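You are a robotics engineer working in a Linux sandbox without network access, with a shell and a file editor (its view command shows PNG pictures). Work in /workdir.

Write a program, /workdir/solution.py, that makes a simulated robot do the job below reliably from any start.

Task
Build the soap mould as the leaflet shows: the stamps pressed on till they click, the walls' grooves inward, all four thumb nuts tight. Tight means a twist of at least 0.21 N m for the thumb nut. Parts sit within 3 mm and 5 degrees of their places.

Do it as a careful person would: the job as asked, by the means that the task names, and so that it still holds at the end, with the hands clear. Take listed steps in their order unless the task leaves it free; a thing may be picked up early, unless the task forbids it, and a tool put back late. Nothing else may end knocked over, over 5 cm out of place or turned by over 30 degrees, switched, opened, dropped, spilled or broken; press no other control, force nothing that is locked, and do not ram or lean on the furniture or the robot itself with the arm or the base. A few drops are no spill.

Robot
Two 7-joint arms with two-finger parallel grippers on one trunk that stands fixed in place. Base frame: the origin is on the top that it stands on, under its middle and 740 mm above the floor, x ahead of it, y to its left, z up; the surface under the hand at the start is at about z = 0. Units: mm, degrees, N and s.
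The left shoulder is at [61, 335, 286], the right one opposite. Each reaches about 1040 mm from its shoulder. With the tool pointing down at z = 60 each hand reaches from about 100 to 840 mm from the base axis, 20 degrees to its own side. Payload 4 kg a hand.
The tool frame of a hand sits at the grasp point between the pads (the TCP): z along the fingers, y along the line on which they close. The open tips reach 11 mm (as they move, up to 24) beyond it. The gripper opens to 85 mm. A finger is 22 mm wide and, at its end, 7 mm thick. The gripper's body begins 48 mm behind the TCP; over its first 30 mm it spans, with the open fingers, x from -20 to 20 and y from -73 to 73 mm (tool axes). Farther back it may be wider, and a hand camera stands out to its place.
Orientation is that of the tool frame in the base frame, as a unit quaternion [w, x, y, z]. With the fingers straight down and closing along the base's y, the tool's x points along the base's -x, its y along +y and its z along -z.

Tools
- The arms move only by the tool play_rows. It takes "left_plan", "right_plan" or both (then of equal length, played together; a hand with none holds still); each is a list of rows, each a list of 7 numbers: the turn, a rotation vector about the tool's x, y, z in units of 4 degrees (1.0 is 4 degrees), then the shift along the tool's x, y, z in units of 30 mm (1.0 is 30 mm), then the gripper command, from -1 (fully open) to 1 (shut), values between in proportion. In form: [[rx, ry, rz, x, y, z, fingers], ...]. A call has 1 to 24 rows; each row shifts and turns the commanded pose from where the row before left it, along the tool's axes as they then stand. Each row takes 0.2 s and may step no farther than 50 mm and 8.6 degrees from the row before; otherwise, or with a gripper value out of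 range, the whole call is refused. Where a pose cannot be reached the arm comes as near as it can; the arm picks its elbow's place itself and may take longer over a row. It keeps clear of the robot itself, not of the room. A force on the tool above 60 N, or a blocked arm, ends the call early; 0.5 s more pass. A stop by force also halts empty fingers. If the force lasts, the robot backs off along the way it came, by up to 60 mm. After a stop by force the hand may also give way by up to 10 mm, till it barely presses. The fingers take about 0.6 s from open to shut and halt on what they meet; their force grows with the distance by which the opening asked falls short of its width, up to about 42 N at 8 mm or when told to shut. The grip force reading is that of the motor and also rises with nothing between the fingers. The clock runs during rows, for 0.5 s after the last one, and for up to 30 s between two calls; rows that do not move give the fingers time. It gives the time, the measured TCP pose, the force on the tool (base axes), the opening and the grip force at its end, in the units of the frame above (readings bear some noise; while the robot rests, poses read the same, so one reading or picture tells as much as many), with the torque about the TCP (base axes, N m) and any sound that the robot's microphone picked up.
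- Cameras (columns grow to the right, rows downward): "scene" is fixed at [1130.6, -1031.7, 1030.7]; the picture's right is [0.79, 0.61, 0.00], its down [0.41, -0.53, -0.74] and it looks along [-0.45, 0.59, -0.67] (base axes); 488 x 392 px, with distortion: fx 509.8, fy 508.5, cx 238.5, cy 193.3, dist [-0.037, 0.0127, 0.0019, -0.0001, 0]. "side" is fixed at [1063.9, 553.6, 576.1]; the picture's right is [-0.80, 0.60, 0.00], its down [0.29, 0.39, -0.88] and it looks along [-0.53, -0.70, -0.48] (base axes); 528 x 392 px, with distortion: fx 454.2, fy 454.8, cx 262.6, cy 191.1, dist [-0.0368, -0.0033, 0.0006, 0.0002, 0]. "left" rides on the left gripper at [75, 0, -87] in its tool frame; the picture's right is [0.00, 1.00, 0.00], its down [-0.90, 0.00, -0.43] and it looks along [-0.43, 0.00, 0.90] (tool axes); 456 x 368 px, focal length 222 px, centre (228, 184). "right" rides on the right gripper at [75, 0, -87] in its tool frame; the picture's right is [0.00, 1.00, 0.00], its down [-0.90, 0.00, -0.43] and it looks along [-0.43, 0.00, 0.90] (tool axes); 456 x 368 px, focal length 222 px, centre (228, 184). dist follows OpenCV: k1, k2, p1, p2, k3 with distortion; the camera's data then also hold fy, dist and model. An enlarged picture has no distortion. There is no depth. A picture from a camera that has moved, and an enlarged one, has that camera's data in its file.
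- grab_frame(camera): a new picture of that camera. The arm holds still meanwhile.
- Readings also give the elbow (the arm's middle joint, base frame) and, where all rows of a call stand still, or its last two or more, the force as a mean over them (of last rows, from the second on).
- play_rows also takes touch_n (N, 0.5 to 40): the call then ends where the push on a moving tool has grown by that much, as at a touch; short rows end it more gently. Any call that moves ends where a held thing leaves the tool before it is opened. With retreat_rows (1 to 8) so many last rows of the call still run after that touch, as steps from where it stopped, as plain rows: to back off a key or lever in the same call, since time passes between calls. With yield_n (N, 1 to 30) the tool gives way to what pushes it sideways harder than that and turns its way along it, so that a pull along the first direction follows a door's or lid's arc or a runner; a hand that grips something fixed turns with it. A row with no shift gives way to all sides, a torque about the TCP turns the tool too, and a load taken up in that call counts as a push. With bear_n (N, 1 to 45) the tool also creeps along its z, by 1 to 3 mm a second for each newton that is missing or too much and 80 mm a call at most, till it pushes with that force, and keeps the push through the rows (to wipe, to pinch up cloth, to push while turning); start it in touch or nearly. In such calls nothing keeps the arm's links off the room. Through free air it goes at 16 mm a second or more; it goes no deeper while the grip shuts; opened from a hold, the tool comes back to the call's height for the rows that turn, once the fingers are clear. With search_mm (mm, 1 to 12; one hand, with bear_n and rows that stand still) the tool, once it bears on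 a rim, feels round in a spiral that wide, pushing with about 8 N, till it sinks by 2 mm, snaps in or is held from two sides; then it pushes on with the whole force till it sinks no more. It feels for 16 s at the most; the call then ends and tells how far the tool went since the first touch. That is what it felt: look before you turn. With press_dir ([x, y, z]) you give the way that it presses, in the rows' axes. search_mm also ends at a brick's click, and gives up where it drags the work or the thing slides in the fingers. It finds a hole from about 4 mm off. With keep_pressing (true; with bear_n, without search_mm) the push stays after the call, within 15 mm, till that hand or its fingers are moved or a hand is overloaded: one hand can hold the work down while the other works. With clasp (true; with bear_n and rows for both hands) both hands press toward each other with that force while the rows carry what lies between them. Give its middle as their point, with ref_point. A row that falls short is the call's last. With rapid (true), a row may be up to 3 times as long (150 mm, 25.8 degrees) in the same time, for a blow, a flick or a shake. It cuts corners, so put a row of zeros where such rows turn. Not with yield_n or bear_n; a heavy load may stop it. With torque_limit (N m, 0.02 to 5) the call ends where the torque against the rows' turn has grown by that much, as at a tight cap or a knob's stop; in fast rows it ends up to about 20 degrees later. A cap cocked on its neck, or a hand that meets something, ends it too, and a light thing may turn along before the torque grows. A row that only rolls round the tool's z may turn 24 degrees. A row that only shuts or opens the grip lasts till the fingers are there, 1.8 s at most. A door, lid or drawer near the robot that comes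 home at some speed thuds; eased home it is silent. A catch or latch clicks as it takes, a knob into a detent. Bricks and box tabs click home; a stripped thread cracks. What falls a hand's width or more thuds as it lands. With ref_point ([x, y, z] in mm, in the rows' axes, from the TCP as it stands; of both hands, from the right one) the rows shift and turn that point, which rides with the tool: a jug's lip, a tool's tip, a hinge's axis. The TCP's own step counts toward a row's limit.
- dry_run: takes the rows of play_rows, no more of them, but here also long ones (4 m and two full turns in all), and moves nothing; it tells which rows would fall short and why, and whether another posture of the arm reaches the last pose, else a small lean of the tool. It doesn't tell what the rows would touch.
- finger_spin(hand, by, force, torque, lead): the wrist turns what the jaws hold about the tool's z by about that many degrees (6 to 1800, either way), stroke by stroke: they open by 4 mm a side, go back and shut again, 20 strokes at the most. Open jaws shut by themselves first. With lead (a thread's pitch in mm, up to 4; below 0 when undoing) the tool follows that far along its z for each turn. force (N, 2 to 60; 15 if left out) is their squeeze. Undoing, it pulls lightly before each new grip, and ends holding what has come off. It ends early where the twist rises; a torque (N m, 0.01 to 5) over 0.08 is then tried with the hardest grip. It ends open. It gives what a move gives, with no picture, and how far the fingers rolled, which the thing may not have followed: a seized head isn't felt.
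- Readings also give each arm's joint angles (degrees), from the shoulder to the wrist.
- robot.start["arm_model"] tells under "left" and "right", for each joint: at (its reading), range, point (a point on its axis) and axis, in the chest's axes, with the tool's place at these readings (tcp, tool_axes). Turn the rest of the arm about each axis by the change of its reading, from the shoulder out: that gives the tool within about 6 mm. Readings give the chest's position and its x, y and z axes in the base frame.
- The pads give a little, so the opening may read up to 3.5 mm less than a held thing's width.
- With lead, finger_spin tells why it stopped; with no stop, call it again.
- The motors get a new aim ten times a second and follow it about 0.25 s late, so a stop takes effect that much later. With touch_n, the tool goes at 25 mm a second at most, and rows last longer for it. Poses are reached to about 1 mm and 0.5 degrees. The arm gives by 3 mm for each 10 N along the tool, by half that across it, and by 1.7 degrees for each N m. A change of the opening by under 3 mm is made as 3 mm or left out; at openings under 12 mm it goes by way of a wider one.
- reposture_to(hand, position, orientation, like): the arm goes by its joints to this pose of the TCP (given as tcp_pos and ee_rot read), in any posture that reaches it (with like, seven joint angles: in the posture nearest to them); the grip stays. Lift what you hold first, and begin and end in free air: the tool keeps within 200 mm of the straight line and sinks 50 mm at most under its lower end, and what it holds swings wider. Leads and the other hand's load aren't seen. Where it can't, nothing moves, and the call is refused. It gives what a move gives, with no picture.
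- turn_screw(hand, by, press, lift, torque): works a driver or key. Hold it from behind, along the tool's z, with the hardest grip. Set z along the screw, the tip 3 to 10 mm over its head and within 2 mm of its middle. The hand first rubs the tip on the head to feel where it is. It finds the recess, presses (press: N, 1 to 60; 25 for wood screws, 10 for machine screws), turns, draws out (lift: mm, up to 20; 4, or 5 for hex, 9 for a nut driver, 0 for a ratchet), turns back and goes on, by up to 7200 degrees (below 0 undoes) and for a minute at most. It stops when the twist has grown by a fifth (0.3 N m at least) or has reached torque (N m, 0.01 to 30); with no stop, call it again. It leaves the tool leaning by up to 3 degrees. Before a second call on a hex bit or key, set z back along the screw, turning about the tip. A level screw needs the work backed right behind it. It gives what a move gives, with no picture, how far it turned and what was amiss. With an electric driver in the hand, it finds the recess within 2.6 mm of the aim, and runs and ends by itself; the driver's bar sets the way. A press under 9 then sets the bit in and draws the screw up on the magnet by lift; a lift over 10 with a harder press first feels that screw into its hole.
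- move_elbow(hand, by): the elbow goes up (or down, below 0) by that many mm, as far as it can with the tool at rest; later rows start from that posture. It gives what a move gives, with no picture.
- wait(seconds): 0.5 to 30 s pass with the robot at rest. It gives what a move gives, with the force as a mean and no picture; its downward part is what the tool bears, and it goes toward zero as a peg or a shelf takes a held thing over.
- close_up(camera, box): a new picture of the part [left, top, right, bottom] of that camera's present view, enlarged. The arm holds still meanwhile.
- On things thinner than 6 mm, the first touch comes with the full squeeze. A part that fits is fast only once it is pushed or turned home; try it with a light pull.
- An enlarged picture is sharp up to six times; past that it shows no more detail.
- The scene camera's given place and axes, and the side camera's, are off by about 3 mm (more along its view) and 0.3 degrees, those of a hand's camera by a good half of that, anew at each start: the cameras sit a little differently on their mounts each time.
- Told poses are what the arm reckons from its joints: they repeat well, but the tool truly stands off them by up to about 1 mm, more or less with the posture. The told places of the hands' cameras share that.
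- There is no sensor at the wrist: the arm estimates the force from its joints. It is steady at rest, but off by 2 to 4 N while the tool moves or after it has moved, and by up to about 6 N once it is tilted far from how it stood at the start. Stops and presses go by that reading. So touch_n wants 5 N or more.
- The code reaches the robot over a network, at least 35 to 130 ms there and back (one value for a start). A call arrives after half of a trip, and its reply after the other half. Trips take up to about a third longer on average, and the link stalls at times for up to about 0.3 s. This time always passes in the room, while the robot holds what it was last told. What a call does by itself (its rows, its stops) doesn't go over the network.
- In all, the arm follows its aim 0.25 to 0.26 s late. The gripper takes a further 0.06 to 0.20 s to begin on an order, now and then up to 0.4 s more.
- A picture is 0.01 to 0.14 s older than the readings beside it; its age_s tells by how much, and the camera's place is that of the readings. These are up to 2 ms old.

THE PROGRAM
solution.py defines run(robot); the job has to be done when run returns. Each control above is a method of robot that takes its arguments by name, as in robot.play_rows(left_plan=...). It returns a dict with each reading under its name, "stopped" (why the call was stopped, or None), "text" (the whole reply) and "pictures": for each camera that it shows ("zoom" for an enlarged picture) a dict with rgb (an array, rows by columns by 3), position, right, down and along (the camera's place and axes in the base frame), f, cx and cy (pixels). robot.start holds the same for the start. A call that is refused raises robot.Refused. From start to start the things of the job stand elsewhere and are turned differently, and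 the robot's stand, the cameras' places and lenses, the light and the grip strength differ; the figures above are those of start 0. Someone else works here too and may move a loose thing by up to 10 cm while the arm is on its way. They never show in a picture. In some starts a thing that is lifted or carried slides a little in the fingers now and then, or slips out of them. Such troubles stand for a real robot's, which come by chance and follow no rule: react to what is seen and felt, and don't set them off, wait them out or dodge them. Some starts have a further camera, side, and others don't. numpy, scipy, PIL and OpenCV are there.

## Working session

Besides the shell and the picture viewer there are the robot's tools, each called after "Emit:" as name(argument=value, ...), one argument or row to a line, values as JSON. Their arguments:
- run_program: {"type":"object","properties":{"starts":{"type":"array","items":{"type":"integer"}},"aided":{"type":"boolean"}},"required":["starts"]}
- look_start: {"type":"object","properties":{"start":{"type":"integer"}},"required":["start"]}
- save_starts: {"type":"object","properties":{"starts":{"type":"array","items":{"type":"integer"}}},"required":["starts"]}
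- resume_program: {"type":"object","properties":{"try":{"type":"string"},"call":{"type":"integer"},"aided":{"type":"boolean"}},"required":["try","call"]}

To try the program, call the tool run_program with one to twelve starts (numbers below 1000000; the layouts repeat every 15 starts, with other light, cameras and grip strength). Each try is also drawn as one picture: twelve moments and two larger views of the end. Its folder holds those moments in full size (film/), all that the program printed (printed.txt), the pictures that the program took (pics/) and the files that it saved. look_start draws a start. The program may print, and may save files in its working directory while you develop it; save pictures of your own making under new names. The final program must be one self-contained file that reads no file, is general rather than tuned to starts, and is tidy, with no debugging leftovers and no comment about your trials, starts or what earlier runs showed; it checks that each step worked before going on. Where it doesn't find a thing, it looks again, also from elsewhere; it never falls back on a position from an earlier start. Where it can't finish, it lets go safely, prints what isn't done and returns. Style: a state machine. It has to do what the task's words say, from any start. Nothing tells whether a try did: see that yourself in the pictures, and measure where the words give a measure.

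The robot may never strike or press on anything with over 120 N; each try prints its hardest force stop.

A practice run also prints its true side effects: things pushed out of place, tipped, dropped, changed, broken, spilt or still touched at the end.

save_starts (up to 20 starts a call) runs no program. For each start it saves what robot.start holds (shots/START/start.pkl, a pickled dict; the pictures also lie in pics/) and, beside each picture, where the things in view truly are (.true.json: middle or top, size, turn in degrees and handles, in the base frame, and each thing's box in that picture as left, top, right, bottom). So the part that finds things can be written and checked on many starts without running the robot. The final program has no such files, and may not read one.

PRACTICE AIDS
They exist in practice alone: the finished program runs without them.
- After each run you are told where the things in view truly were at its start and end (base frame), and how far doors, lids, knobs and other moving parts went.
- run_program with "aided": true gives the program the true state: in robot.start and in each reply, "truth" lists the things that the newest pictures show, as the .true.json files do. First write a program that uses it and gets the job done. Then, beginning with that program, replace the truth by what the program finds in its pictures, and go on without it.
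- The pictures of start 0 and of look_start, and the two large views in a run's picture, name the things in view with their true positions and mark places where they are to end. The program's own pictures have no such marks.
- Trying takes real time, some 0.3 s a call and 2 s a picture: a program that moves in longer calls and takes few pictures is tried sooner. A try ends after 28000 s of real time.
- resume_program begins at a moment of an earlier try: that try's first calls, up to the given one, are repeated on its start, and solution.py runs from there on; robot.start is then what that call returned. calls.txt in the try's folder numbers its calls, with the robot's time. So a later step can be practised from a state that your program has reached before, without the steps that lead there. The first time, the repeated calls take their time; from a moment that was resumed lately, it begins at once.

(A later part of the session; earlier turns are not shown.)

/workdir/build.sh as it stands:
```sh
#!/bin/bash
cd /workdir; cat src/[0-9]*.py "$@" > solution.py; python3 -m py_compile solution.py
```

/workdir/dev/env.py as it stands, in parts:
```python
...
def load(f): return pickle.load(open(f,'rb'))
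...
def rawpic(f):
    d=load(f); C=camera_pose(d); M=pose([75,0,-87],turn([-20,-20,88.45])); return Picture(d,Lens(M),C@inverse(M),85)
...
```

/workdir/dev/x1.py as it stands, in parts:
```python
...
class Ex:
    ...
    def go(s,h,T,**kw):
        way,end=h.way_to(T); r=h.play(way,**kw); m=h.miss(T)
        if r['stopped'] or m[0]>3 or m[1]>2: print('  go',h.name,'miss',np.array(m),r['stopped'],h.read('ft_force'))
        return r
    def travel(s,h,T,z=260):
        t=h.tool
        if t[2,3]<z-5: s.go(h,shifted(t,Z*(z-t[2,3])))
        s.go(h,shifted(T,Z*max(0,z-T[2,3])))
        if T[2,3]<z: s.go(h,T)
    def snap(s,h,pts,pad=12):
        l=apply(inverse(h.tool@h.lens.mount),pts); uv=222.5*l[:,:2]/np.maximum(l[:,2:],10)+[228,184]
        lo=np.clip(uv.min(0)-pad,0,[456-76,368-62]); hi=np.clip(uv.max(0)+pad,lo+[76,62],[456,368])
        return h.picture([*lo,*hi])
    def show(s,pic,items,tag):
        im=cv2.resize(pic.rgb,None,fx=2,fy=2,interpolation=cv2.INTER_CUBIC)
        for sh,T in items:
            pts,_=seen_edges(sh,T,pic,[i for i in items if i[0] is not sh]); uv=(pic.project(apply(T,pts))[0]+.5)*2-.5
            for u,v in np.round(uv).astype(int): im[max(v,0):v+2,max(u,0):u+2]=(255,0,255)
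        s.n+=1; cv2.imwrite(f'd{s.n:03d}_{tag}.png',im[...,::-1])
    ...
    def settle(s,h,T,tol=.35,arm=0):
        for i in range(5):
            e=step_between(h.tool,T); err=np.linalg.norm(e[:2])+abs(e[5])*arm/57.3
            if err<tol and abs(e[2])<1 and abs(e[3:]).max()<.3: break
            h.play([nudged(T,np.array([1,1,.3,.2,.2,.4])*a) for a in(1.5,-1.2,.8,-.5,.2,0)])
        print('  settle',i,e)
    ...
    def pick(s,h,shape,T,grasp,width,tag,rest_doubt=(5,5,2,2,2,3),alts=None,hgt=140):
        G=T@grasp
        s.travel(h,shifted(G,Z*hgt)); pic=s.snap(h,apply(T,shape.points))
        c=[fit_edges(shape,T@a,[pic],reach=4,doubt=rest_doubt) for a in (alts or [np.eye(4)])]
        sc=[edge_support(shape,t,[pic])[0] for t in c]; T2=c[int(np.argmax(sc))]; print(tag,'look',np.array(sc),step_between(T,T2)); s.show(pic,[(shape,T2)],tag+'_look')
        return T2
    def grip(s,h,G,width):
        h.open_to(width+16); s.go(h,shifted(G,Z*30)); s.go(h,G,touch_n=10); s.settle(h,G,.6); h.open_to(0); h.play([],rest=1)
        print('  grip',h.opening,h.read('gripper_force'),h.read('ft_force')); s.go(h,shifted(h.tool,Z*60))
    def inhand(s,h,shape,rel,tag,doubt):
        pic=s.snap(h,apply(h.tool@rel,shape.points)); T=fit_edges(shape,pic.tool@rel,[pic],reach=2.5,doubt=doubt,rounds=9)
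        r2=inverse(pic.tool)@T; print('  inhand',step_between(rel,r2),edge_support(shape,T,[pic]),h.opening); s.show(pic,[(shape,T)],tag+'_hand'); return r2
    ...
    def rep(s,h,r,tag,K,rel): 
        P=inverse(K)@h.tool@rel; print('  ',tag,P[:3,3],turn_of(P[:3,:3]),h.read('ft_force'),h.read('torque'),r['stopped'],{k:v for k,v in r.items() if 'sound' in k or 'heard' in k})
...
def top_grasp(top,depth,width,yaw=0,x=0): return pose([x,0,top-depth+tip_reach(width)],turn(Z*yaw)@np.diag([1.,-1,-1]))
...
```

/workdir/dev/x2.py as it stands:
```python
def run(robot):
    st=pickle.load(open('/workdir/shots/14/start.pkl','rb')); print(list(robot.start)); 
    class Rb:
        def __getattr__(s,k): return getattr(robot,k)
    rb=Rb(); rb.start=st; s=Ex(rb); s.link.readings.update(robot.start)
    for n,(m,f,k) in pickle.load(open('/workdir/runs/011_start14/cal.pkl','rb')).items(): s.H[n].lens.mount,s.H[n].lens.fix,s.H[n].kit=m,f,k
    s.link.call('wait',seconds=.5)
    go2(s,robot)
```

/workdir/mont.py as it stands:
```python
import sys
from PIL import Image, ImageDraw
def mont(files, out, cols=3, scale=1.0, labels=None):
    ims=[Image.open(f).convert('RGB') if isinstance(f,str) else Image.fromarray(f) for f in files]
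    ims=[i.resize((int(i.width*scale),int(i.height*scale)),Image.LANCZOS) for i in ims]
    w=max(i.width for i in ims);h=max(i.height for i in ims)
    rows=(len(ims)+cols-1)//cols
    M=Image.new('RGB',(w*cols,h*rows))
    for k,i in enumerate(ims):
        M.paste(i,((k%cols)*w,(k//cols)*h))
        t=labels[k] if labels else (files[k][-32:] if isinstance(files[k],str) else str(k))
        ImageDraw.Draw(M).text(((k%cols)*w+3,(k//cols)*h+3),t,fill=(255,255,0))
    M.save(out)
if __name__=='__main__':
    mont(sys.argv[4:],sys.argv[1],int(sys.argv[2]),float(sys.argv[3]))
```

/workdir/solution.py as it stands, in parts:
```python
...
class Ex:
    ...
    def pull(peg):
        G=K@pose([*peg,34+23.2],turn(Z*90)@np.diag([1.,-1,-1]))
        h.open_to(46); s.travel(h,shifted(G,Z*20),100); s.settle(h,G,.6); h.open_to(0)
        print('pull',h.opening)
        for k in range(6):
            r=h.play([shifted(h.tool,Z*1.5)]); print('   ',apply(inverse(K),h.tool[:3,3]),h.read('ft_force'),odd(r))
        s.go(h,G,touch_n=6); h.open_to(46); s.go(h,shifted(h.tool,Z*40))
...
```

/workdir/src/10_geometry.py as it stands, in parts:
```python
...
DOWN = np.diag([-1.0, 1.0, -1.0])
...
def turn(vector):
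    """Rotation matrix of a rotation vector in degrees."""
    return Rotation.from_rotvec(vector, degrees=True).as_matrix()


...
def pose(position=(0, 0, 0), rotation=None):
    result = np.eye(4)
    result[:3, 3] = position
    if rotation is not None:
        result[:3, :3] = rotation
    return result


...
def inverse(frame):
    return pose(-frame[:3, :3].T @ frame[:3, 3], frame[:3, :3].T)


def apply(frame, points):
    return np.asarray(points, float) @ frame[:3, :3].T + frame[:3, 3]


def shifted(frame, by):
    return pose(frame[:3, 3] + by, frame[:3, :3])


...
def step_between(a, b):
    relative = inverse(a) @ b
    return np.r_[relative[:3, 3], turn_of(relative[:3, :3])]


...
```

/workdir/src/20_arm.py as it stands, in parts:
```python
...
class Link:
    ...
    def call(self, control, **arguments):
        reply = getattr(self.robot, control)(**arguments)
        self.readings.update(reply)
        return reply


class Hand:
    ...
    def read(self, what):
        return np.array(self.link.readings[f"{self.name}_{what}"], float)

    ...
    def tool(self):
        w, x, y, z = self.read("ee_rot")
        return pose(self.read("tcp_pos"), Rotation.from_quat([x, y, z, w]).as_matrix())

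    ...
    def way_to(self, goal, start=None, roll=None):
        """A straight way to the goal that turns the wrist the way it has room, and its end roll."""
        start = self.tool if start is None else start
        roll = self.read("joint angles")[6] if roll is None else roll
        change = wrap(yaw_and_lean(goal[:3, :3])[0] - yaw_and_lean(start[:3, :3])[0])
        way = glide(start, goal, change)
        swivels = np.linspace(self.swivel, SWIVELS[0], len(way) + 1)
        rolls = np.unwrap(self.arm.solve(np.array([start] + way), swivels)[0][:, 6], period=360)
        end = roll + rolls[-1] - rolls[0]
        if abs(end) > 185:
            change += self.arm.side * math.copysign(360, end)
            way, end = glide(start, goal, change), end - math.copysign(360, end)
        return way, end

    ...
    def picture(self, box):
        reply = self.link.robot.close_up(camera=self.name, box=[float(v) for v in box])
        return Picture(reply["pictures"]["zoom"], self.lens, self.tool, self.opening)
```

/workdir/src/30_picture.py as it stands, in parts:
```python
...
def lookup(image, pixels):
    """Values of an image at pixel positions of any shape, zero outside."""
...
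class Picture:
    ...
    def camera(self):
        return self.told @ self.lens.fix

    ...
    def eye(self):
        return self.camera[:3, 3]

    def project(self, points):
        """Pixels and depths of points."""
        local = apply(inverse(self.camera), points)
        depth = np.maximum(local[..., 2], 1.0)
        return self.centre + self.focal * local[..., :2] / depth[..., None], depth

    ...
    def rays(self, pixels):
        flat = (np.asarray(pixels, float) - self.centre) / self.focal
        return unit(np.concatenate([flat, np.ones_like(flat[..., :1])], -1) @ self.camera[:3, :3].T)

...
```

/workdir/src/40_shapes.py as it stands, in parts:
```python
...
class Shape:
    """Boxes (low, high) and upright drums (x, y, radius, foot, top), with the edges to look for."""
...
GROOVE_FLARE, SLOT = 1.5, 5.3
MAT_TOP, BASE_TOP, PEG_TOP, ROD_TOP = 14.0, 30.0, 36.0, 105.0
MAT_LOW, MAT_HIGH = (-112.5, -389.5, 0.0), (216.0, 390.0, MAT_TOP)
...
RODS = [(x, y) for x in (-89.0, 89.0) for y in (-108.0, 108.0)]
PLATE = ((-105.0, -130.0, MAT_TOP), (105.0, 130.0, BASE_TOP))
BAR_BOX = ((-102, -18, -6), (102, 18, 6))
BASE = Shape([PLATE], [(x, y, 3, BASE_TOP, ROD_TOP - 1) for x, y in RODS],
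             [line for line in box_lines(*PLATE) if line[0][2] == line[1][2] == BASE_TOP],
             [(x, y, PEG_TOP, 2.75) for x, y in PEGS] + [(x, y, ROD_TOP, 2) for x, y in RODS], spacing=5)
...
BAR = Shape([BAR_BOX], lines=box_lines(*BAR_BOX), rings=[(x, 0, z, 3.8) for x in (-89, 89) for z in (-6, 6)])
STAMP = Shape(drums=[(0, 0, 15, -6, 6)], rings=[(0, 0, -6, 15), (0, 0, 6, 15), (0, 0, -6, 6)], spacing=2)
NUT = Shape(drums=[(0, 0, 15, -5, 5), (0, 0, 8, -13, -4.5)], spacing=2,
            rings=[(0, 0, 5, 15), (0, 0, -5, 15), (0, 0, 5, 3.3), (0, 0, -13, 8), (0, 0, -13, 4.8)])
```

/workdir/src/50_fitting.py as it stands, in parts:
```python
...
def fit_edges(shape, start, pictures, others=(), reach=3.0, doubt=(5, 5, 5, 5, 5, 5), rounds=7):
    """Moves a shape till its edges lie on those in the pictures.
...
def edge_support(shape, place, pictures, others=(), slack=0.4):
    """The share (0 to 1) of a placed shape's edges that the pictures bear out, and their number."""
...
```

```bash
cd /workdir
cat > dev/x3.py <<'E'
def odd(r): return [l for l in r['text'].split('\n') if not l.startswith(('left','right','chest','time_s'))]
def go2(s,robot):
    h=s.L; K=h.kit
    s.travel(h,K@pose([230,140,300],turn(Z*0)@DOWN),300); pic=h.picture([0,0,456,368]); s.show(pic,[],'nuts')
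    g=np.stack(np.meshgrid(np.arange(130,215.),np.arange(-100,390.),[32.],indexing='ij'),-1)[:,:,0]
    c=lookup(pic.rgb,pic.project(apply(K,g))[0]).astype(float)+3
    m=ndimage.binary_opening((np.log(c[...,1]/c[...,2])>.6)|(c.min(-1)>215),iterations=3); lab,n=ndimage.label(m)
    P=[g[lab==i].mean(0) for i in range(1,n+1) if (lab==i).sum()>400]; print(P)
    s.done=[(BAR,pose([0,y,83])) for y in(-108,108)]
    for p,rod,kw in zip(P[::-1],[(89,108),(-89,108)],[dict(lead=1.0),dict(lead=1.0,force=30)]):
        g=top_grasp(5,11,30)
        T=s.pick(h,NUT,K@pose([*p[:2],27],turn(Z*180)),g,30,'nut',(5,5,.5,.5,.5,.01)); T=pose(T[:3,3],K[:3,:3]@turn(Z*180)); s.grip(h,T@g,30)
        goal=pose([*rod,118],turn(Z*180))
        s.travel(h,shifted(K@goal@g,Z*130),230); 
        pic=s.snap(h,apply(K,[[*rod,85],[*rod,105]]),20); K2=fit_edges(BASE,K,[pic],[(a,K@b) for a,b in s.done],reach=2,doubt=(2,2,.1,.01,.01,.01)); s.show(pic,[(BASE,K2)],'rod'); print('rod',step_between(K,K2))
        rel=s.inhand(h,NUT,inverse(g),'nut',(2,.2,2,.5,3,.01))
        G=K2@goal@inverse(pose(rel[:3,3],inverse(g)[:3,:3]))
        s.go(h,shifted(G,Z*4)); s.settle(h,shifted(G,Z*4)); s.rep(h,dict(stopped=0),'hover',K2,rel)
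        r=s.go(h,shifted(G,-Z*6),touch_n=5); r['stopped']=bool(r['stopped']); s.rep(h,r,'touch',K2,rel)
        for k in range(7):
            r=s.link.call('finger_spin',hand=h.name,by=1800,torque=.3,**kw); s.rep(h,r,'spin',K2,rel); print(odd(r),s.link.readings['time_s'],h.opening,h.read('joint angles')[6])
            pic=s.snap(h,apply(K,[[*rod,85],[*rod,125]]),20); s.show(pic,[],'spun')
            if 'twist' in ' '.join(odd(r)) and k>1: break
        s.go(h,shifted(h.tool,Z*60))
E
./build.sh dev/x1.py dev/x2.py dev/x3.py
```

```text
(no output)
```

Emit:
resume_program(
  try="011_start14",
  call=394,
)

```text
start 14: the program ran to its end; ended at 681 s after 71 calls; force stops 0; side effects: none; picture: runs/014_start14/film.png
truly, at the start (base frame, mm): soap mould base middle [407.0, -69.0, 60.0], turned 83.0 degrees; long mould wall middle [360.0, -453.0, 37.0], turned 176.0 degrees; short mould wall middle [380.0, -299.0, 37.0], turned 173.0 degrees; long mould wall middle [387.0, -364.0, 37.0], turned 173.0 degrees; short mould wall middle [387.0, -244.0, 37.0], turned 173.0 degrees; long divider middle [431.0, 99.0, 35.0], turned 173.0 degrees; cross divider middle [436.0, 139.0, 35.0], turned 173.0 degrees; clamp bar middle [447.0, 228.0, 30.0], turned 173.0 degrees; cross divider middle [441.0, 179.0, 35.0], turned 173.0 degrees; clamp bar middle [455.0, 292.0, 30.0], turned 173.0 degrees; lavender soap stamp middle [400.0, -411.0, 20.0], turned -4.0 degrees; mint soap stamp middle [611.0, -309.0, 6.0], turned -124.0 degrees; honey soap stamp middle [611.0, -179.0, 20.0], turned 51.0 degrees; honey soap stamp middle [605.0, -60.0, 20.0], turned 34.0 degrees; mint soap stamp middle [587.0, -428.0, 15.0], turned -164.0 degrees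; lavender soap stamp middle [505.0, -307.0, 20.0], turned 55.0 degrees
truly, at the end (base frame, mm): soap mould base middle [407.0, -69.0, 60.0], turned 83.0 degrees; long mould wall middle [493.0, -80.0, 55.0], turned 83.0 degrees; short mould wall middle [419.0, 19.0, 55.0], turned 173.0 degrees; long mould wall middle [321.0, -58.0, 55.0], turned -97.0 degrees; short mould wall middle [396.0, -156.0, 55.0], turned -7.0 degrees; long divider middle [408.0, -69.0, 53.0], turned 83.0 degrees; cross divider middle [411.0, -42.0, 53.0], turned -7.0 degrees; clamp bar middle [420.0, 37.0, 83.0], turned -7.0 degrees; cross divider middle [405.0, -98.0, 53.0], turned 173.0 degrees; clamp bar middle [394.0, -177.0, 83.0], turned 173.0 degrees; lavender soap stamp middle [400.0, -411.0, 20.0], turned -4.0 degrees; mint soap stamp middle [610.0, -311.0, 6.0], turned -129.0 degrees; honey soap stamp middle [368.0, -64.0, 38.0], turned 36.0 degrees; honey soap stamp middle [376.0, -8.0, 38.0], turned 29.0 degrees; mint soap stamp middle [587.0, -427.0, 15.0], turned -166.0 degrees; lavender soap stamp middle [438.0, -129.0, 39.0], turned 30.0 degrees
jaws are shut, and hold nothing {}
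['fingers rolled: 0.0', 'strokes: 0', 'stopped: the jaws are shut, and hold nothing'] 640.6 0.0 58.9
   spin [ 88.91 107.26 113.88] [   2.96    3.15 -104.67] [3.1 0.2 0.7] [-0.04  0.35  0.02] the jaws are shut, and hold nothing {}
['fingers rolled: 0.0', 'strokes: 0', 'stopped: the jaws are shut, and hold nothing'] 642.8 0.0 58.9
nut look [0.4] [ 0.92  3.08  0.   -0.01  0.03 -0.  ]
  settle 0 [-0.56 -0.05 -0.6   0.11 -0.12  0.12]
  grip 0.0 36.6 [ 1.8  0.7 -0.4]
rod [-0.03  0.21 -0.   -0.   -0.   -0.  ]
  inhand [ 0.55 -0.   -0.37  0.    0.59 -0.  ] (np.float64(0.1628555776872258), 32) 0.0
  settle 1 [0.21 0.08 0.53 0.24 0.11 0.01]
   hover [-88.76 107.99 122.53] [   1.09    0.38 -179.99] [ 0.6  1.4 -0.7] [-0.08  0.    0.18] 0 {}
   touch [-89.29 107.42 111.03] [   1.09    0.38 -179.99] [2.1 1.4 1.1] [-0.18  0.19  0.23] False {}
   spin [-89.2  107.53 111.43] [   1.09    0.38 -179.99] [2.1 1.3 1.1] [-0.17  0.18  0.23] the jaws are shut, and hold nothing {}
['fingers rolled: 0.0', 'strokes: 0', 'stopped: the jaws are shut, and hold nothing'] 666.8 0.0 109.0
   spin [-89.2  107.53 111.53] [   1.09    0.38 -179.99] [2.2 1.4 1.4] [-0.18  0.19  0.23] the jaws are shut, and hold nothing {}
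['fingers rolled: 0.0', 'strokes: 0', 'stopped: the jaws are shut, and hold nothing'] 668.9 0.0 109.0
   spin [-89.2  107.53 111.53] [   1.09    0.38 -179.99] [2.1 1.3 1.1] [-0.16  0.19  0.22] the jaws are shut, and hold nothing {}
['fingers rolled: 0.0', 'strokes: 0', 'stopped: the jaws are shut, and hold nothing'] 671.1 0.0 109.0
   spin [-89.2  107.53 111.53] [   1.09    0.38 -179.99] [2.  1.6 1.3] [-0.21  0.17  0.22] the jaws are shut, and hold nothing {}
['fingers rolled: 0.0', 'strokes: 0', 'stopped: the jaws are shut, and hold nothing'] 673.2 0.0 109.0
   spin [-89.2  107.53 111.53] [   1.09    0.38 -179.99] [2.2 1.4 1. ] [-0.16  0.19  0.24] the jaws are shut, and hold nothing {}
['fingers rolled: 0.0', 'strokes: 0', 'stopped: the jaws are shut, and hold nothing'] 675.3 0.0 109.0
   spin [-89.2  107.53 111.53] [   1.09    0.38 -179.99] [2.2 1.4 1.2] [-0.17  0.19  0.23] the jaws are shut, and hold nothing {}
['fingers rolled: 0.0', 'strokes: 0', 'stopped: the jaws are shut, and hold nothing'] 677.4 0.0 109.0
   spin [-89.2  107.53 111.53] [   1.09    0.38 -179.99] [1.9 1.5 1.2] [-0.21  0.16  0.24] the jaws are shut, and hold nothing {}
['fingers rolled: 0.0', 'strokes: 0', 'stopped: the jaws are shut, and hold nothing'] 679.5 0.0 109.0
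```

```bash
cd /workdir && tail -n +2 runs/014_start14/printed.txt | cut -c1-420 | head -24; python3 mont.py v/a.png 5 0.35 runs/014_start14/d0*.png
```

```text
[array([156.39, -32.17,  32.  ]), array([157.85, 305.31,  32.  ])]
nut look [0.36] [ 0.74 -1.77 -0.01  0.03  0.05 -0.  ]
  settle 4 [ 0.21  0.55 -0.54 -0.23 -0.09 -0.11]
  grip 28.0 48.3 [ 1.1 -0.2 -1.1]
rod [-0.07  0.89 -0.   -0.    0.    0.  ]
  inhand [ 0.89 -0.02 -0.03  0.03  3.4  -0.  ] (np.float64(0.46354441797607027), 60) 28.0
  settle 2 [ 0.07  0.32 -0.51 -0.22  0.02  0.12]
   hover [ 89.08 107.61 121.49] [   5.37   -0.39 -179.79] [ 0.8  0.9 -0.1] [-0.18  0.03  0.08] 0 {}
   touch [ 89.09 108.35 112.39] [   5.36   -0.22 -179.8 ] [ 0.9  1.3 -0.1] [-0.13  0.09  0.12] False {}
   spin [ 88.9  107.36 113.88] [   2.96    3.15 -104.67] [3.  0.3 0.8] [-0.05  0.35  0.03] the grip shut on nothing {}
['fingers rolled: 516.0', 'strokes: 4', 'stopped: the grip shut on nothing'] 630.0 0.0 58.9
   spin [ 88.9  107.36 113.88] [   2.96    3.15 -104.67] [2.9 0.2 0.8] [-0.02  0.35  0.03] the jaws are shut, and hold nothing {}
['fingers rolled: 0.0', 'strokes: 0', 'stopped: the jaws are shut, and hold nothing'] 632.1 0.0 58.9
   spin [ 88.9  107.36 113.88] [   2.96    3.15 -104.67] [2.8 0.2 0.8] [-0.03  0.32  0.01] the jaws are shut, and hold nothing {}
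['fingers rolled: 0.0', 'strokes: 0', 'stopped: the jaws are shut, and hold nothing'] 634.2 0.0 58.9
   spin [ 88.9  107.36 113.88] [   2.96    3.15 -104.67] [2.8 0.3 0.8] [-0.07  0.33  0.02] the jaws are shut, and hold nothing {}
['fingers rolled: 0.0', 'strokes: 0', 'stopped: the jaws are shut, and hold nothing'] 636.4 0.0 58.9
   spin [ 88.91 107.26 113.88] [   2.96    3.15 -104.67] [2.9 0.2 0.8] [-0.01  0.34  0.01] the jaws are shut, and hold nothing {}
['fingers rolled: 0.0', 'strokes: 0', 'stopped: the jaws are shut, and hold nothing'] 638.5 0.0 58.9
   spin [ 88.91 107.26 113.88] [   2.96    3.15 -104.67] [2.8 0.1 0.8] [-0.01  0.32  0.03] the jaws are shut, and hold nothing {}
['fingers rolled: 0.0', 'strokes: 0', 'stopped: the jaws are shut, and hold nothing'] 640.6 0.0 58.9
   spin [ 88.91 107.26 113.88] [   2.96    3.15 -104.67] [3.1 0.2 0.7] [-0.04  0.35  0.02] the jaws are shut, and hold nothing {}
['fingers rolled: 0.0', 'strokes: 0', 'stopped: the jaws are shut, and hold nothing'] 642.8 0.0 58.9
nut look [0.4] [ 0.92  3.08  0.   -0.01  0.03 -0.  ]
```

View /workdir/v/a.png

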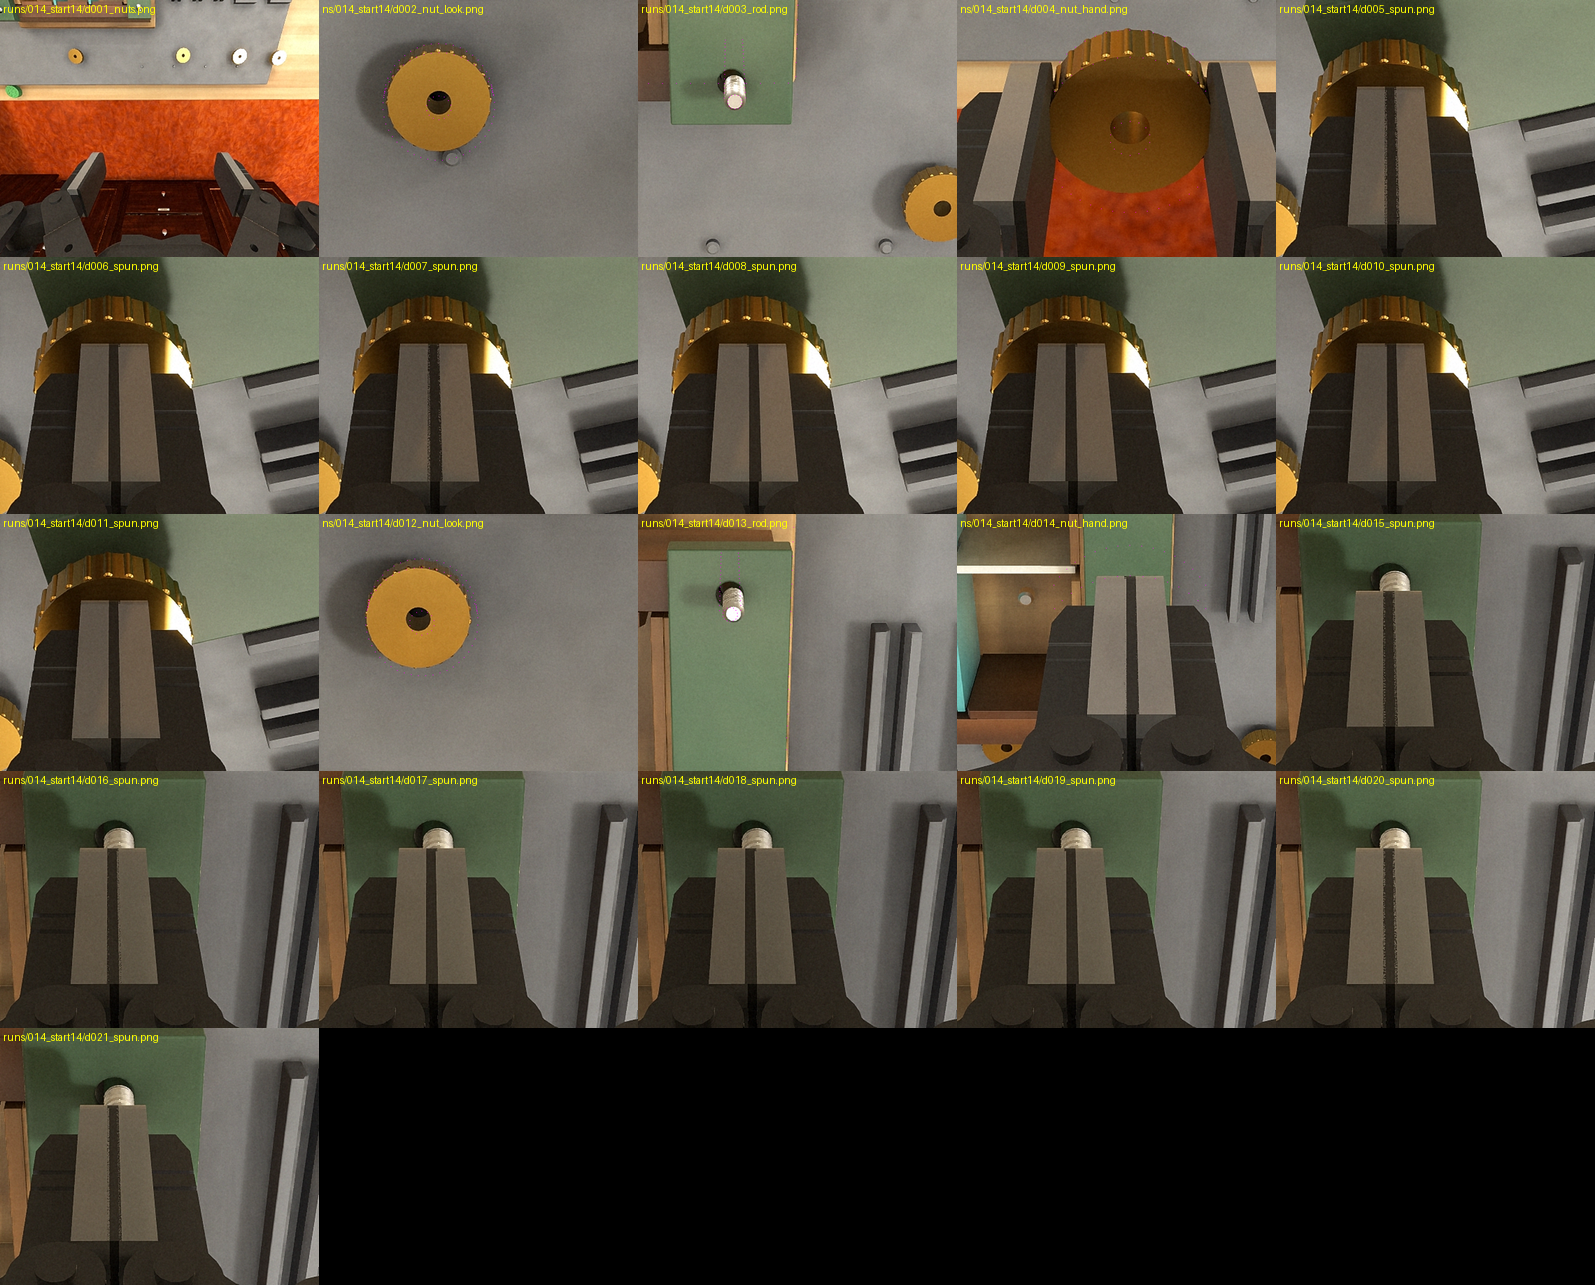

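```bash
cd /workdir && cat > /tmp/a.py <<'E'
exec(open('/workdir/dev/env.py').read())
fs=sorted(glob.glob('runs/005_start*/n?.pkl'))+['runs/006_start5/p0a.pkl','runs/006_start5/p1a.pkl']
print(len(fs))
mont([load(f)['rgb'] for f in fs],'v/a.png',9,.4,[f[9:-4] for f in fs])
E
python3 /tmp/a.py
```

```text
34
```

View /workdir/v/a.png

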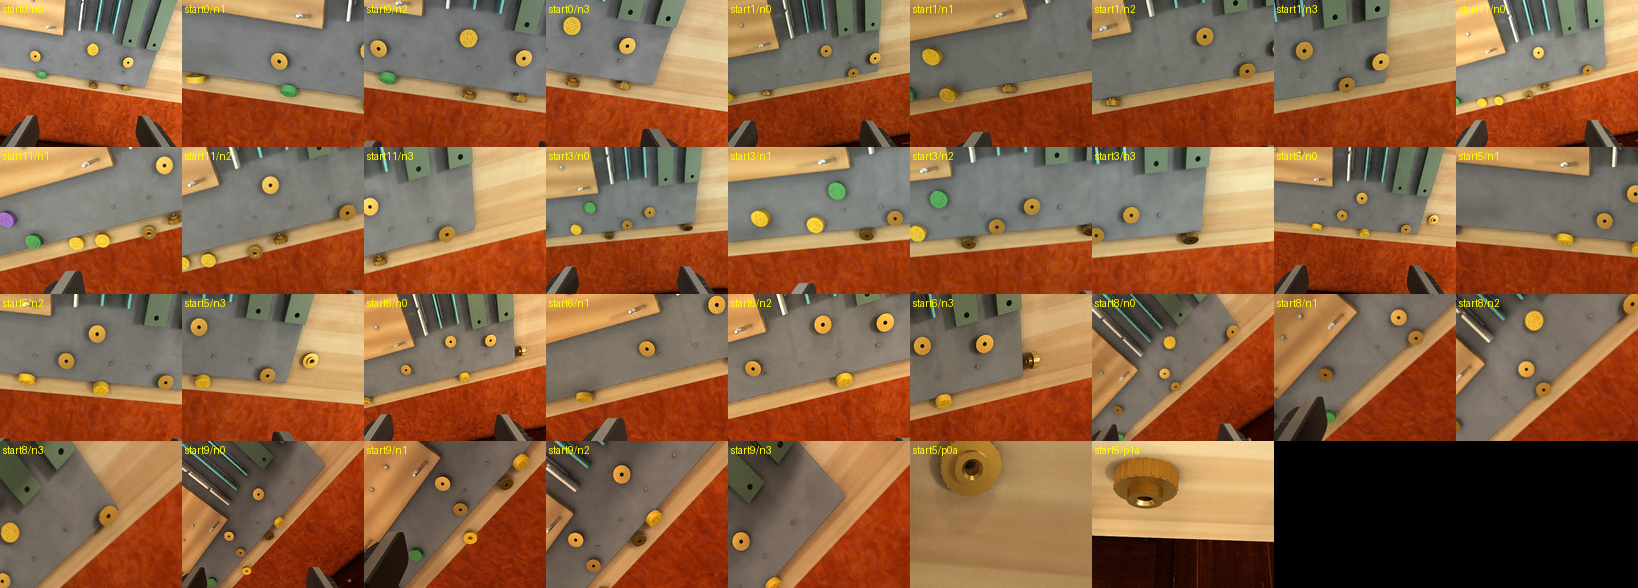

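```bash
cd /workdir && cat > /tmp/a.py <<'E'
exec(open('/workdir/dev/env.py').read())
ps=[rawpic('runs/006_start5/p0a.pkl'),rawpic('runs/006_start5/p1a.pkl')]
for p in ps: print(p.eye,p.focal,p.camera[:3,2])
a=cv2.resize(ps[0].rgb[:170,50:290],None,fx=3,fy=3,interpolation=cv2.INTER_CUBIC); b=cv2.resize(ps[1].rgb[:170,20:260],None,fx=3,fy=3,interpolation=cv2.INTER_CUBIC)
c=cv2.imread('runs/014_start14/d004_nut_hand.png')[50:560,110:830,::-1]
d=cv2.imread('runs/014_start14/d005_spun.png')[50:560,10:730,::-1]
mont([a,b,c,d],'v/a.png',2,1)
E
python3 /tmp/a.py
```

```text
[626.8 399.4 215.7] 1112.3 [ 0.43 -0.   -0.9 ]
[497.1 448.4  97. ] 1112.3 [ 0.82  0.   -0.57]
```

View /workdir/v/a.png

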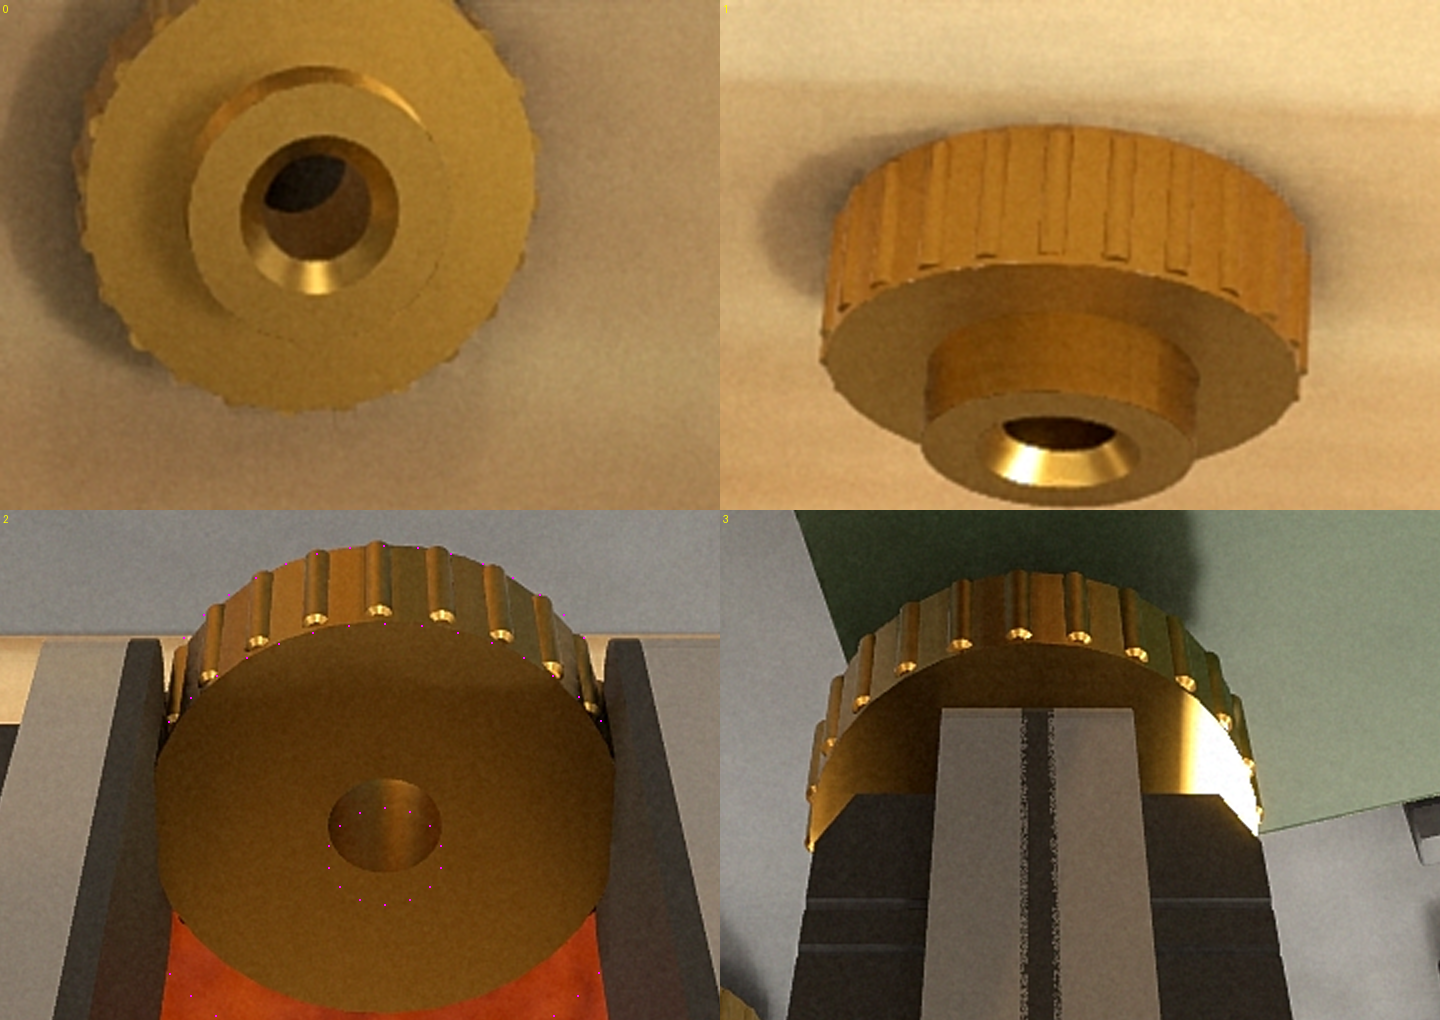

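```bash
cd /workdir && cat > /tmp/a.py <<'E'
exec(open('/workdir/dev/env.py').read())
from scipy.optimize import least_squares
p0,p1=rawpic('runs/006_start5/p0a.pkl'),rawpic('runs/006_start5/p1a.pkl')
def at(p,uv,z):
    r=p.rays(uv); return p.eye+r*((z-p.eye[2])/r[:,2])[:,None]
U=lambda pts,ox:(np.array(pts,float)+.5)/3-.5+[ox,0]
R1=dict(b=[(340,126),(250,135),(430,138),(500,165)],t=[(340,263),(102,357),(580,378),(200,282),(480,290),(150,418),(520,436)],cb=[(340,311),(250,326),(420,326)],ct=[(340,391),(340,505),(202,440),(474,447),(250,403),(430,408)],cs=[(270,450),(420,454),(340,486),(340,417)])
def res(x):
    c=x[:2]; R,h,rc,H,cs=x[2:]; o=[]
    for k,(r,z) in dict(b=(R,0),t=(R,h),cb=(rc,h),ct=(rc,H),cs=(cs,H)).items():
        o+=list(np.linalg.norm(at(p1,U(R1[k],20),z)[:,:2]-c,axis=1)-r)
    return o
s=least_squares(res,[620,440,14,9,8,15,4]); print(s.x,np.abs(s.fun).max())
print(s.x[2:]*14/s.x[2])
E
python3 /tmp/a.py
```

```text
[-96875.24  10673.35  98074.88     14.02  98070.74     20.86  98072.89] 10.455482069999562
[14.  0. 14.  0. 14.]
```

```bash
cd /workdir && sed -i 's/^s=least_squares(res,\[620,440/c0=at(p1,U([(340,360)],20),9)[0]; print(c0); s=least_squares(res,[c0[0],c0[1]/' /tmp/a.py && python3 /tmp/a.py
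```

```text
[673.84 424.89   9.  ]
[676.07 424.93  13.68   8.73   7.86  13.74   4.54] 0.5421824810798563
[14.    8.93  8.04 14.06  4.65]
```

```bash
cd /workdir && python3 - <<'E'
s=open('src/40_shapes.py').read()
a=s.index('STAMP = Shape')
s=s[:a]+'''STAMP = Shape(drums=[(0, 0, 15, -6, 5.2)], rings=[(0, 0, -6, 15), (0, 0, 5.2, 15), (0, 0, -6, 6)], spacing=2)
NUT = Shape(drums=[(0, 0, 14, -4.5, 4.5), (0, 0, 8, -9.5, -4)], spacing=1.5,
            rings=[(0, 0, 4.5, 14), (0, 0, -4.5, 14), (0, 0, 4.5, 3.3), (0, 0, -9.5, 8), (0, 0, -9.5, 4.65)])
'''
s=s.replace("14.0, 30.0, 36.0, 105.0","14.0, 32.0, 37.3, 105.0").replace("(105.0, 130.0, BASE_TOP))","(104.8, 129.9, BASE_TOP - 1))").replace("((-105.0, -130.0, MAT_TOP)","((-104.8, -129.9, MAT_TOP)").replace("if line[0][2] == line[1][2] == BASE_TOP]","if min(line[0][2], line[1][2]) > MAT_TOP]")
open('src/40_shapes.py','w').write(s)
E
cat > dev/x3.py <<'E'
def odd(r): return [l for l in r['text'].split('\n') if not l.startswith(('left','right','chest','time_s'))]
def go2(s,robot):
    h=s.L; K=h.kit
    P=[np.array([157.85,305.31]),np.array([156.39,-32.17])]
    s.done=[(BAR,pose([0,y,83])) for y in(-108,108)]
    for p,rod,kw in zip(P,[(89,108),(-89,108)],[dict(by=180,lead=1.0),dict(by=1800,lead=1.0,force=30)]):
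        g=top_grasp(4.5,11,28)
        T=s.pick(h,NUT,K@pose([*p[:2],23.5],turn(Z*180)),g,28,'nut',(5,5,1.5,.5,.5,.01)); T=pose(T[:3,3],K[:3,:3]@turn(Z*180)); s.grip(h,T@g,28)
        goal=pose([*rod,114.5],turn(Z*180))
        s.travel(h,shifted(K@goal@g,Z*130),230); 
        pic=s.snap(h,apply(K,[[*rod,85],[*rod,105]]),20); K2=fit_edges(BASE,K,[pic],[(a,K@b) for a,b in s.done],reach=2,doubt=(2,2,.1,.01,.01,.01)); s.show(pic,[(BASE,K2)],'rod'); print('rod',step_between(K,K2))
        rel=s.inhand(h,NUT,inverse(g),'nut',(2,.2,2,.5,3,.01))
        G=K2@goal@inverse(pose(rel[:3,3],inverse(g)[:3,:3]))
        s.go(h,shifted(G,Z*4)); s.settle(h,shifted(G,Z*4)); s.rep(h,dict(stopped=0),'hover',K2,rel)
        r=s.go(h,shifted(G,-Z*14),touch_n=5); r['stopped']=bool(r['stopped']); s.rep(h,r,'touch',K2,rel)
        for k in range(14):
            r=s.link.call('finger_spin',hand=h.name,torque=.3,**kw); r2=dict(stopped=''); s.rep(h,r2,'spin',K2,rel); print(odd(r),s.link.readings['time_s'],h.opening,h.read('joint angles')[6])
            pic=s.snap(h,apply(K,[[*rod,85],[*rod,115]]),20); T=fit_edges(NUT,h.tool@rel,[pic],reach=4,doubt=(1,1,5,1,1,.01)); s.show(pic,[(NUT,T)],'spun'); print('     nut at',apply(inverse(K2),T[:3,3]),edge_support(NUT,T,[pic])[0])
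            if r['stopped']: break
        s.go(h,shifted(h.tool,Z*60))
E
./build.sh dev/x1.py dev/x2.py dev/x3.py
```

```text
(no output)
```

Emit:
resume_program(
  try="011_start14",
  call=394,
)

```text
start 14: the program ran to its end; ended at 936 s after 74 calls; force stops 0; side effects: none; picture: runs/015_start14/film.png
truly, at the start (base frame, mm): soap mould base middle [407.0, -69.0, 60.0], turned 83.0 degrees; long mould wall middle [360.0, -453.0, 37.0], turned 176.0 degrees; short mould wall middle [380.0, -299.0, 37.0], turned 173.0 degrees; long mould wall middle [387.0, -364.0, 37.0], turned 173.0 degrees; short mould wall middle [387.0, -244.0, 37.0], turned 173.0 degrees; long divider middle [431.0, 99.0, 35.0], turned 173.0 degrees; cross divider middle [436.0, 139.0, 35.0], turned 173.0 degrees; clamp bar middle [447.0, 228.0, 30.0], turned 173.0 degrees; cross divider middle [441.0, 179.0, 35.0], turned 173.0 degrees; clamp bar middle [455.0, 292.0, 30.0], turned 173.0 degrees; lavender soap stamp middle [400.0, -411.0, 20.0], turned -4.0 degrees; mint soap stamp middle [611.0, -309.0, 6.0], turned -124.0 degrees; honey soap stamp middle [611.0, -179.0, 20.0], turned 51.0 degrees; honey soap stamp middle [605.0, -60.0, 20.0], turned 34.0 degrees; mint soap stamp middle [587.0, -428.0, 15.0], turned -164.0 degrees; lavender soap stamp middle [505.0, -307.0, 20.0], turned 55.0 degrees
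truly, at the end (base frame, mm): soap mould base middle [407.0, -69.0, 60.0], turned 83.0 degrees; long mould wall middle [493.0, -80.0, 55.0], turned 83.0 degrees; short mould wall middle [418.0, 19.0, 55.0], turned 173.0 degrees; long mould wall middle [320.0, -58.0, 55.0], turned -97.0 degrees; short mould wall middle [396.0, -156.0, 55.0], turned -7.0 degrees; long divider middle [407.0, -70.0, 53.0], turned 83.0 degrees; cross divider middle [410.0, -42.0, 53.0], turned -7.0 degrees; clamp bar middle [419.0, 37.0, 83.0], turned -7.0 degrees; cross divider middle [404.0, -98.0, 53.0], turned 173.0 degrees; clamp bar middle [394.0, -177.0, 83.0], turned 173.0 degrees; lavender soap stamp middle [400.0, -411.0, 20.0], turned -4.0 degrees; mint soap stamp middle [610.0, -311.0, 6.0], turned -129.0 degrees; honey soap stamp middle [368.0, -64.0, 38.0], turned 36.0 degrees; honey soap stamp middle [375.0, -8.0, 38.0], turned 29.0 degrees; mint soap stamp middle [588.0, -427.0, 15.0], turned -167.0 degrees; lavender soap stamp middle [438.0, -129.0, 39.0], turned 31.0 degrees
 [ 88.47 107.83 101.14] 0.8947463059065301
   spin [ 88.5  107.77 100.84] [   0.45    0.4  -179.65] [ 2.5  2.2 -1.1] [-0.36  0.28  0.2 ]  {}
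['fingers rolled: 180.0', 'strokes: 2'] 710.0 41.6 127.1
     nut at [ 88.59 108.15 100.45] 0.910422081509223
   spin [ 88.71 107.69  99.94] [   0.45    0.4  -179.65] [0.  1.1 0.2] [-0.28 -0.06  0.04]  {}
['fingers rolled: 180.0', 'strokes: 2'] 728.3 41.6 127.1
     nut at [ 88.49 107.89  99.92] 0.8903910771550511
   spin [ 88.65 107.68  99.23] [   0.63    0.41 -179.65] [ 1.4  1.2 -0.2] [-0.22  0.1   0.03]  {}
['fingers rolled: 180.0', 'strokes: 2'] 746.6 41.6 126.9
     nut at [ 88.43 107.93  99.33] 0.898991150998087
   spin [ 89.27 107.8   98.83] [   0.8     0.6  -179.76] [ 0.5  1.5 -1.9] [-0.24  0.05  0.05]  {}
['fingers rolled: 180.0', 'strokes: 2'] 764.9 41.6 127.0
     nut at [ 88.4  107.95  98.72] 0.9001996462130689
   spin [ 89.47 107.65  98.13] [   1.14    0.8  -179.88] [1.4 2.  0.1] [-0.33  0.13  0.16]  {}
['fingers rolled: 180.0', 'strokes: 2'] 783.2 41.6 126.7
     nut at [ 88.59 107.88  98.26] 0.9159875965658378
   spin [ 89.1  107.49  98.43] [ -0.51   0.1  150.76] [1.4 0.6 0.1] [-0.14  0.18  0.13]  {}
['fingers rolled: 21.0', 'strokes: 2', 'stopped: the twist at the wrist rose to the torque asked for'] 801.3 42.0 152.8
     nut at [ 88.31 107.97  98.33] 0.8562990770885048
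nut look [0.89] [0.73 3.91 0.17 0.02 0.02 0.  ]
  settle 4 [ 0.08  0.11 -0.12 -0.12 -0.22 -0.11]
  grip 0.0 36.8 [2.  1.3 0.1]
rod [-0.03  0.57 -0.   -0.   -0.   -0.  ]
  inhand [ 1.26  0.   -0.75  0.    0.66 -0.  ] (np.float64(0.17226191943696964), 40) 0.0
  settle 4 [ 0.56  0.11 -0.7  -0.12 -0.22  0.01]
   hover [-89.71 107.86 119.  ] [   1.22    0.2  -179.99] [ 2.2  1.3 -0.9] [-0.2   0.27  0.16] 0 {}
  go left miss [9.94 0.12] stopped in row 1 (left hand): the force on the tool changed by as much as was asked; the commanded pose now lies on the row's line, as far along as the tool got [1.8 0.8 0.6]
   touch [-89.37 107.31 110.4 ] [   1.04    0.19 -179.99] [1.8 0.8 0.6] [-0.17  0.18  0.13] True {}
   spin [-90.74 109.   107.8 ] [ -0.84   0.58 140.92] [2.1 1.9 0.2] [-0.29  0.12  0.1 ]  {}
['fingers rolled: 612.0', 'strokes: 7'] 910.1 12.7 137.2
     nut at [-91.39 108.71 106.32] 0.27074526831363044
   spin [-89.68 107.5  110.82] [ -0.05   0.19 -98.3 ] [ 1.6 -0.2  0.1] [ 0.01 -0.02  0.09]  {}
['fingers rolled: 53.0', 'strokes: 2', 'stopped: the grip shut on nothing'] 934.7 0.0 41.1
     nut at [-90.1  107.51 110.66] 0.29743924629533197
```

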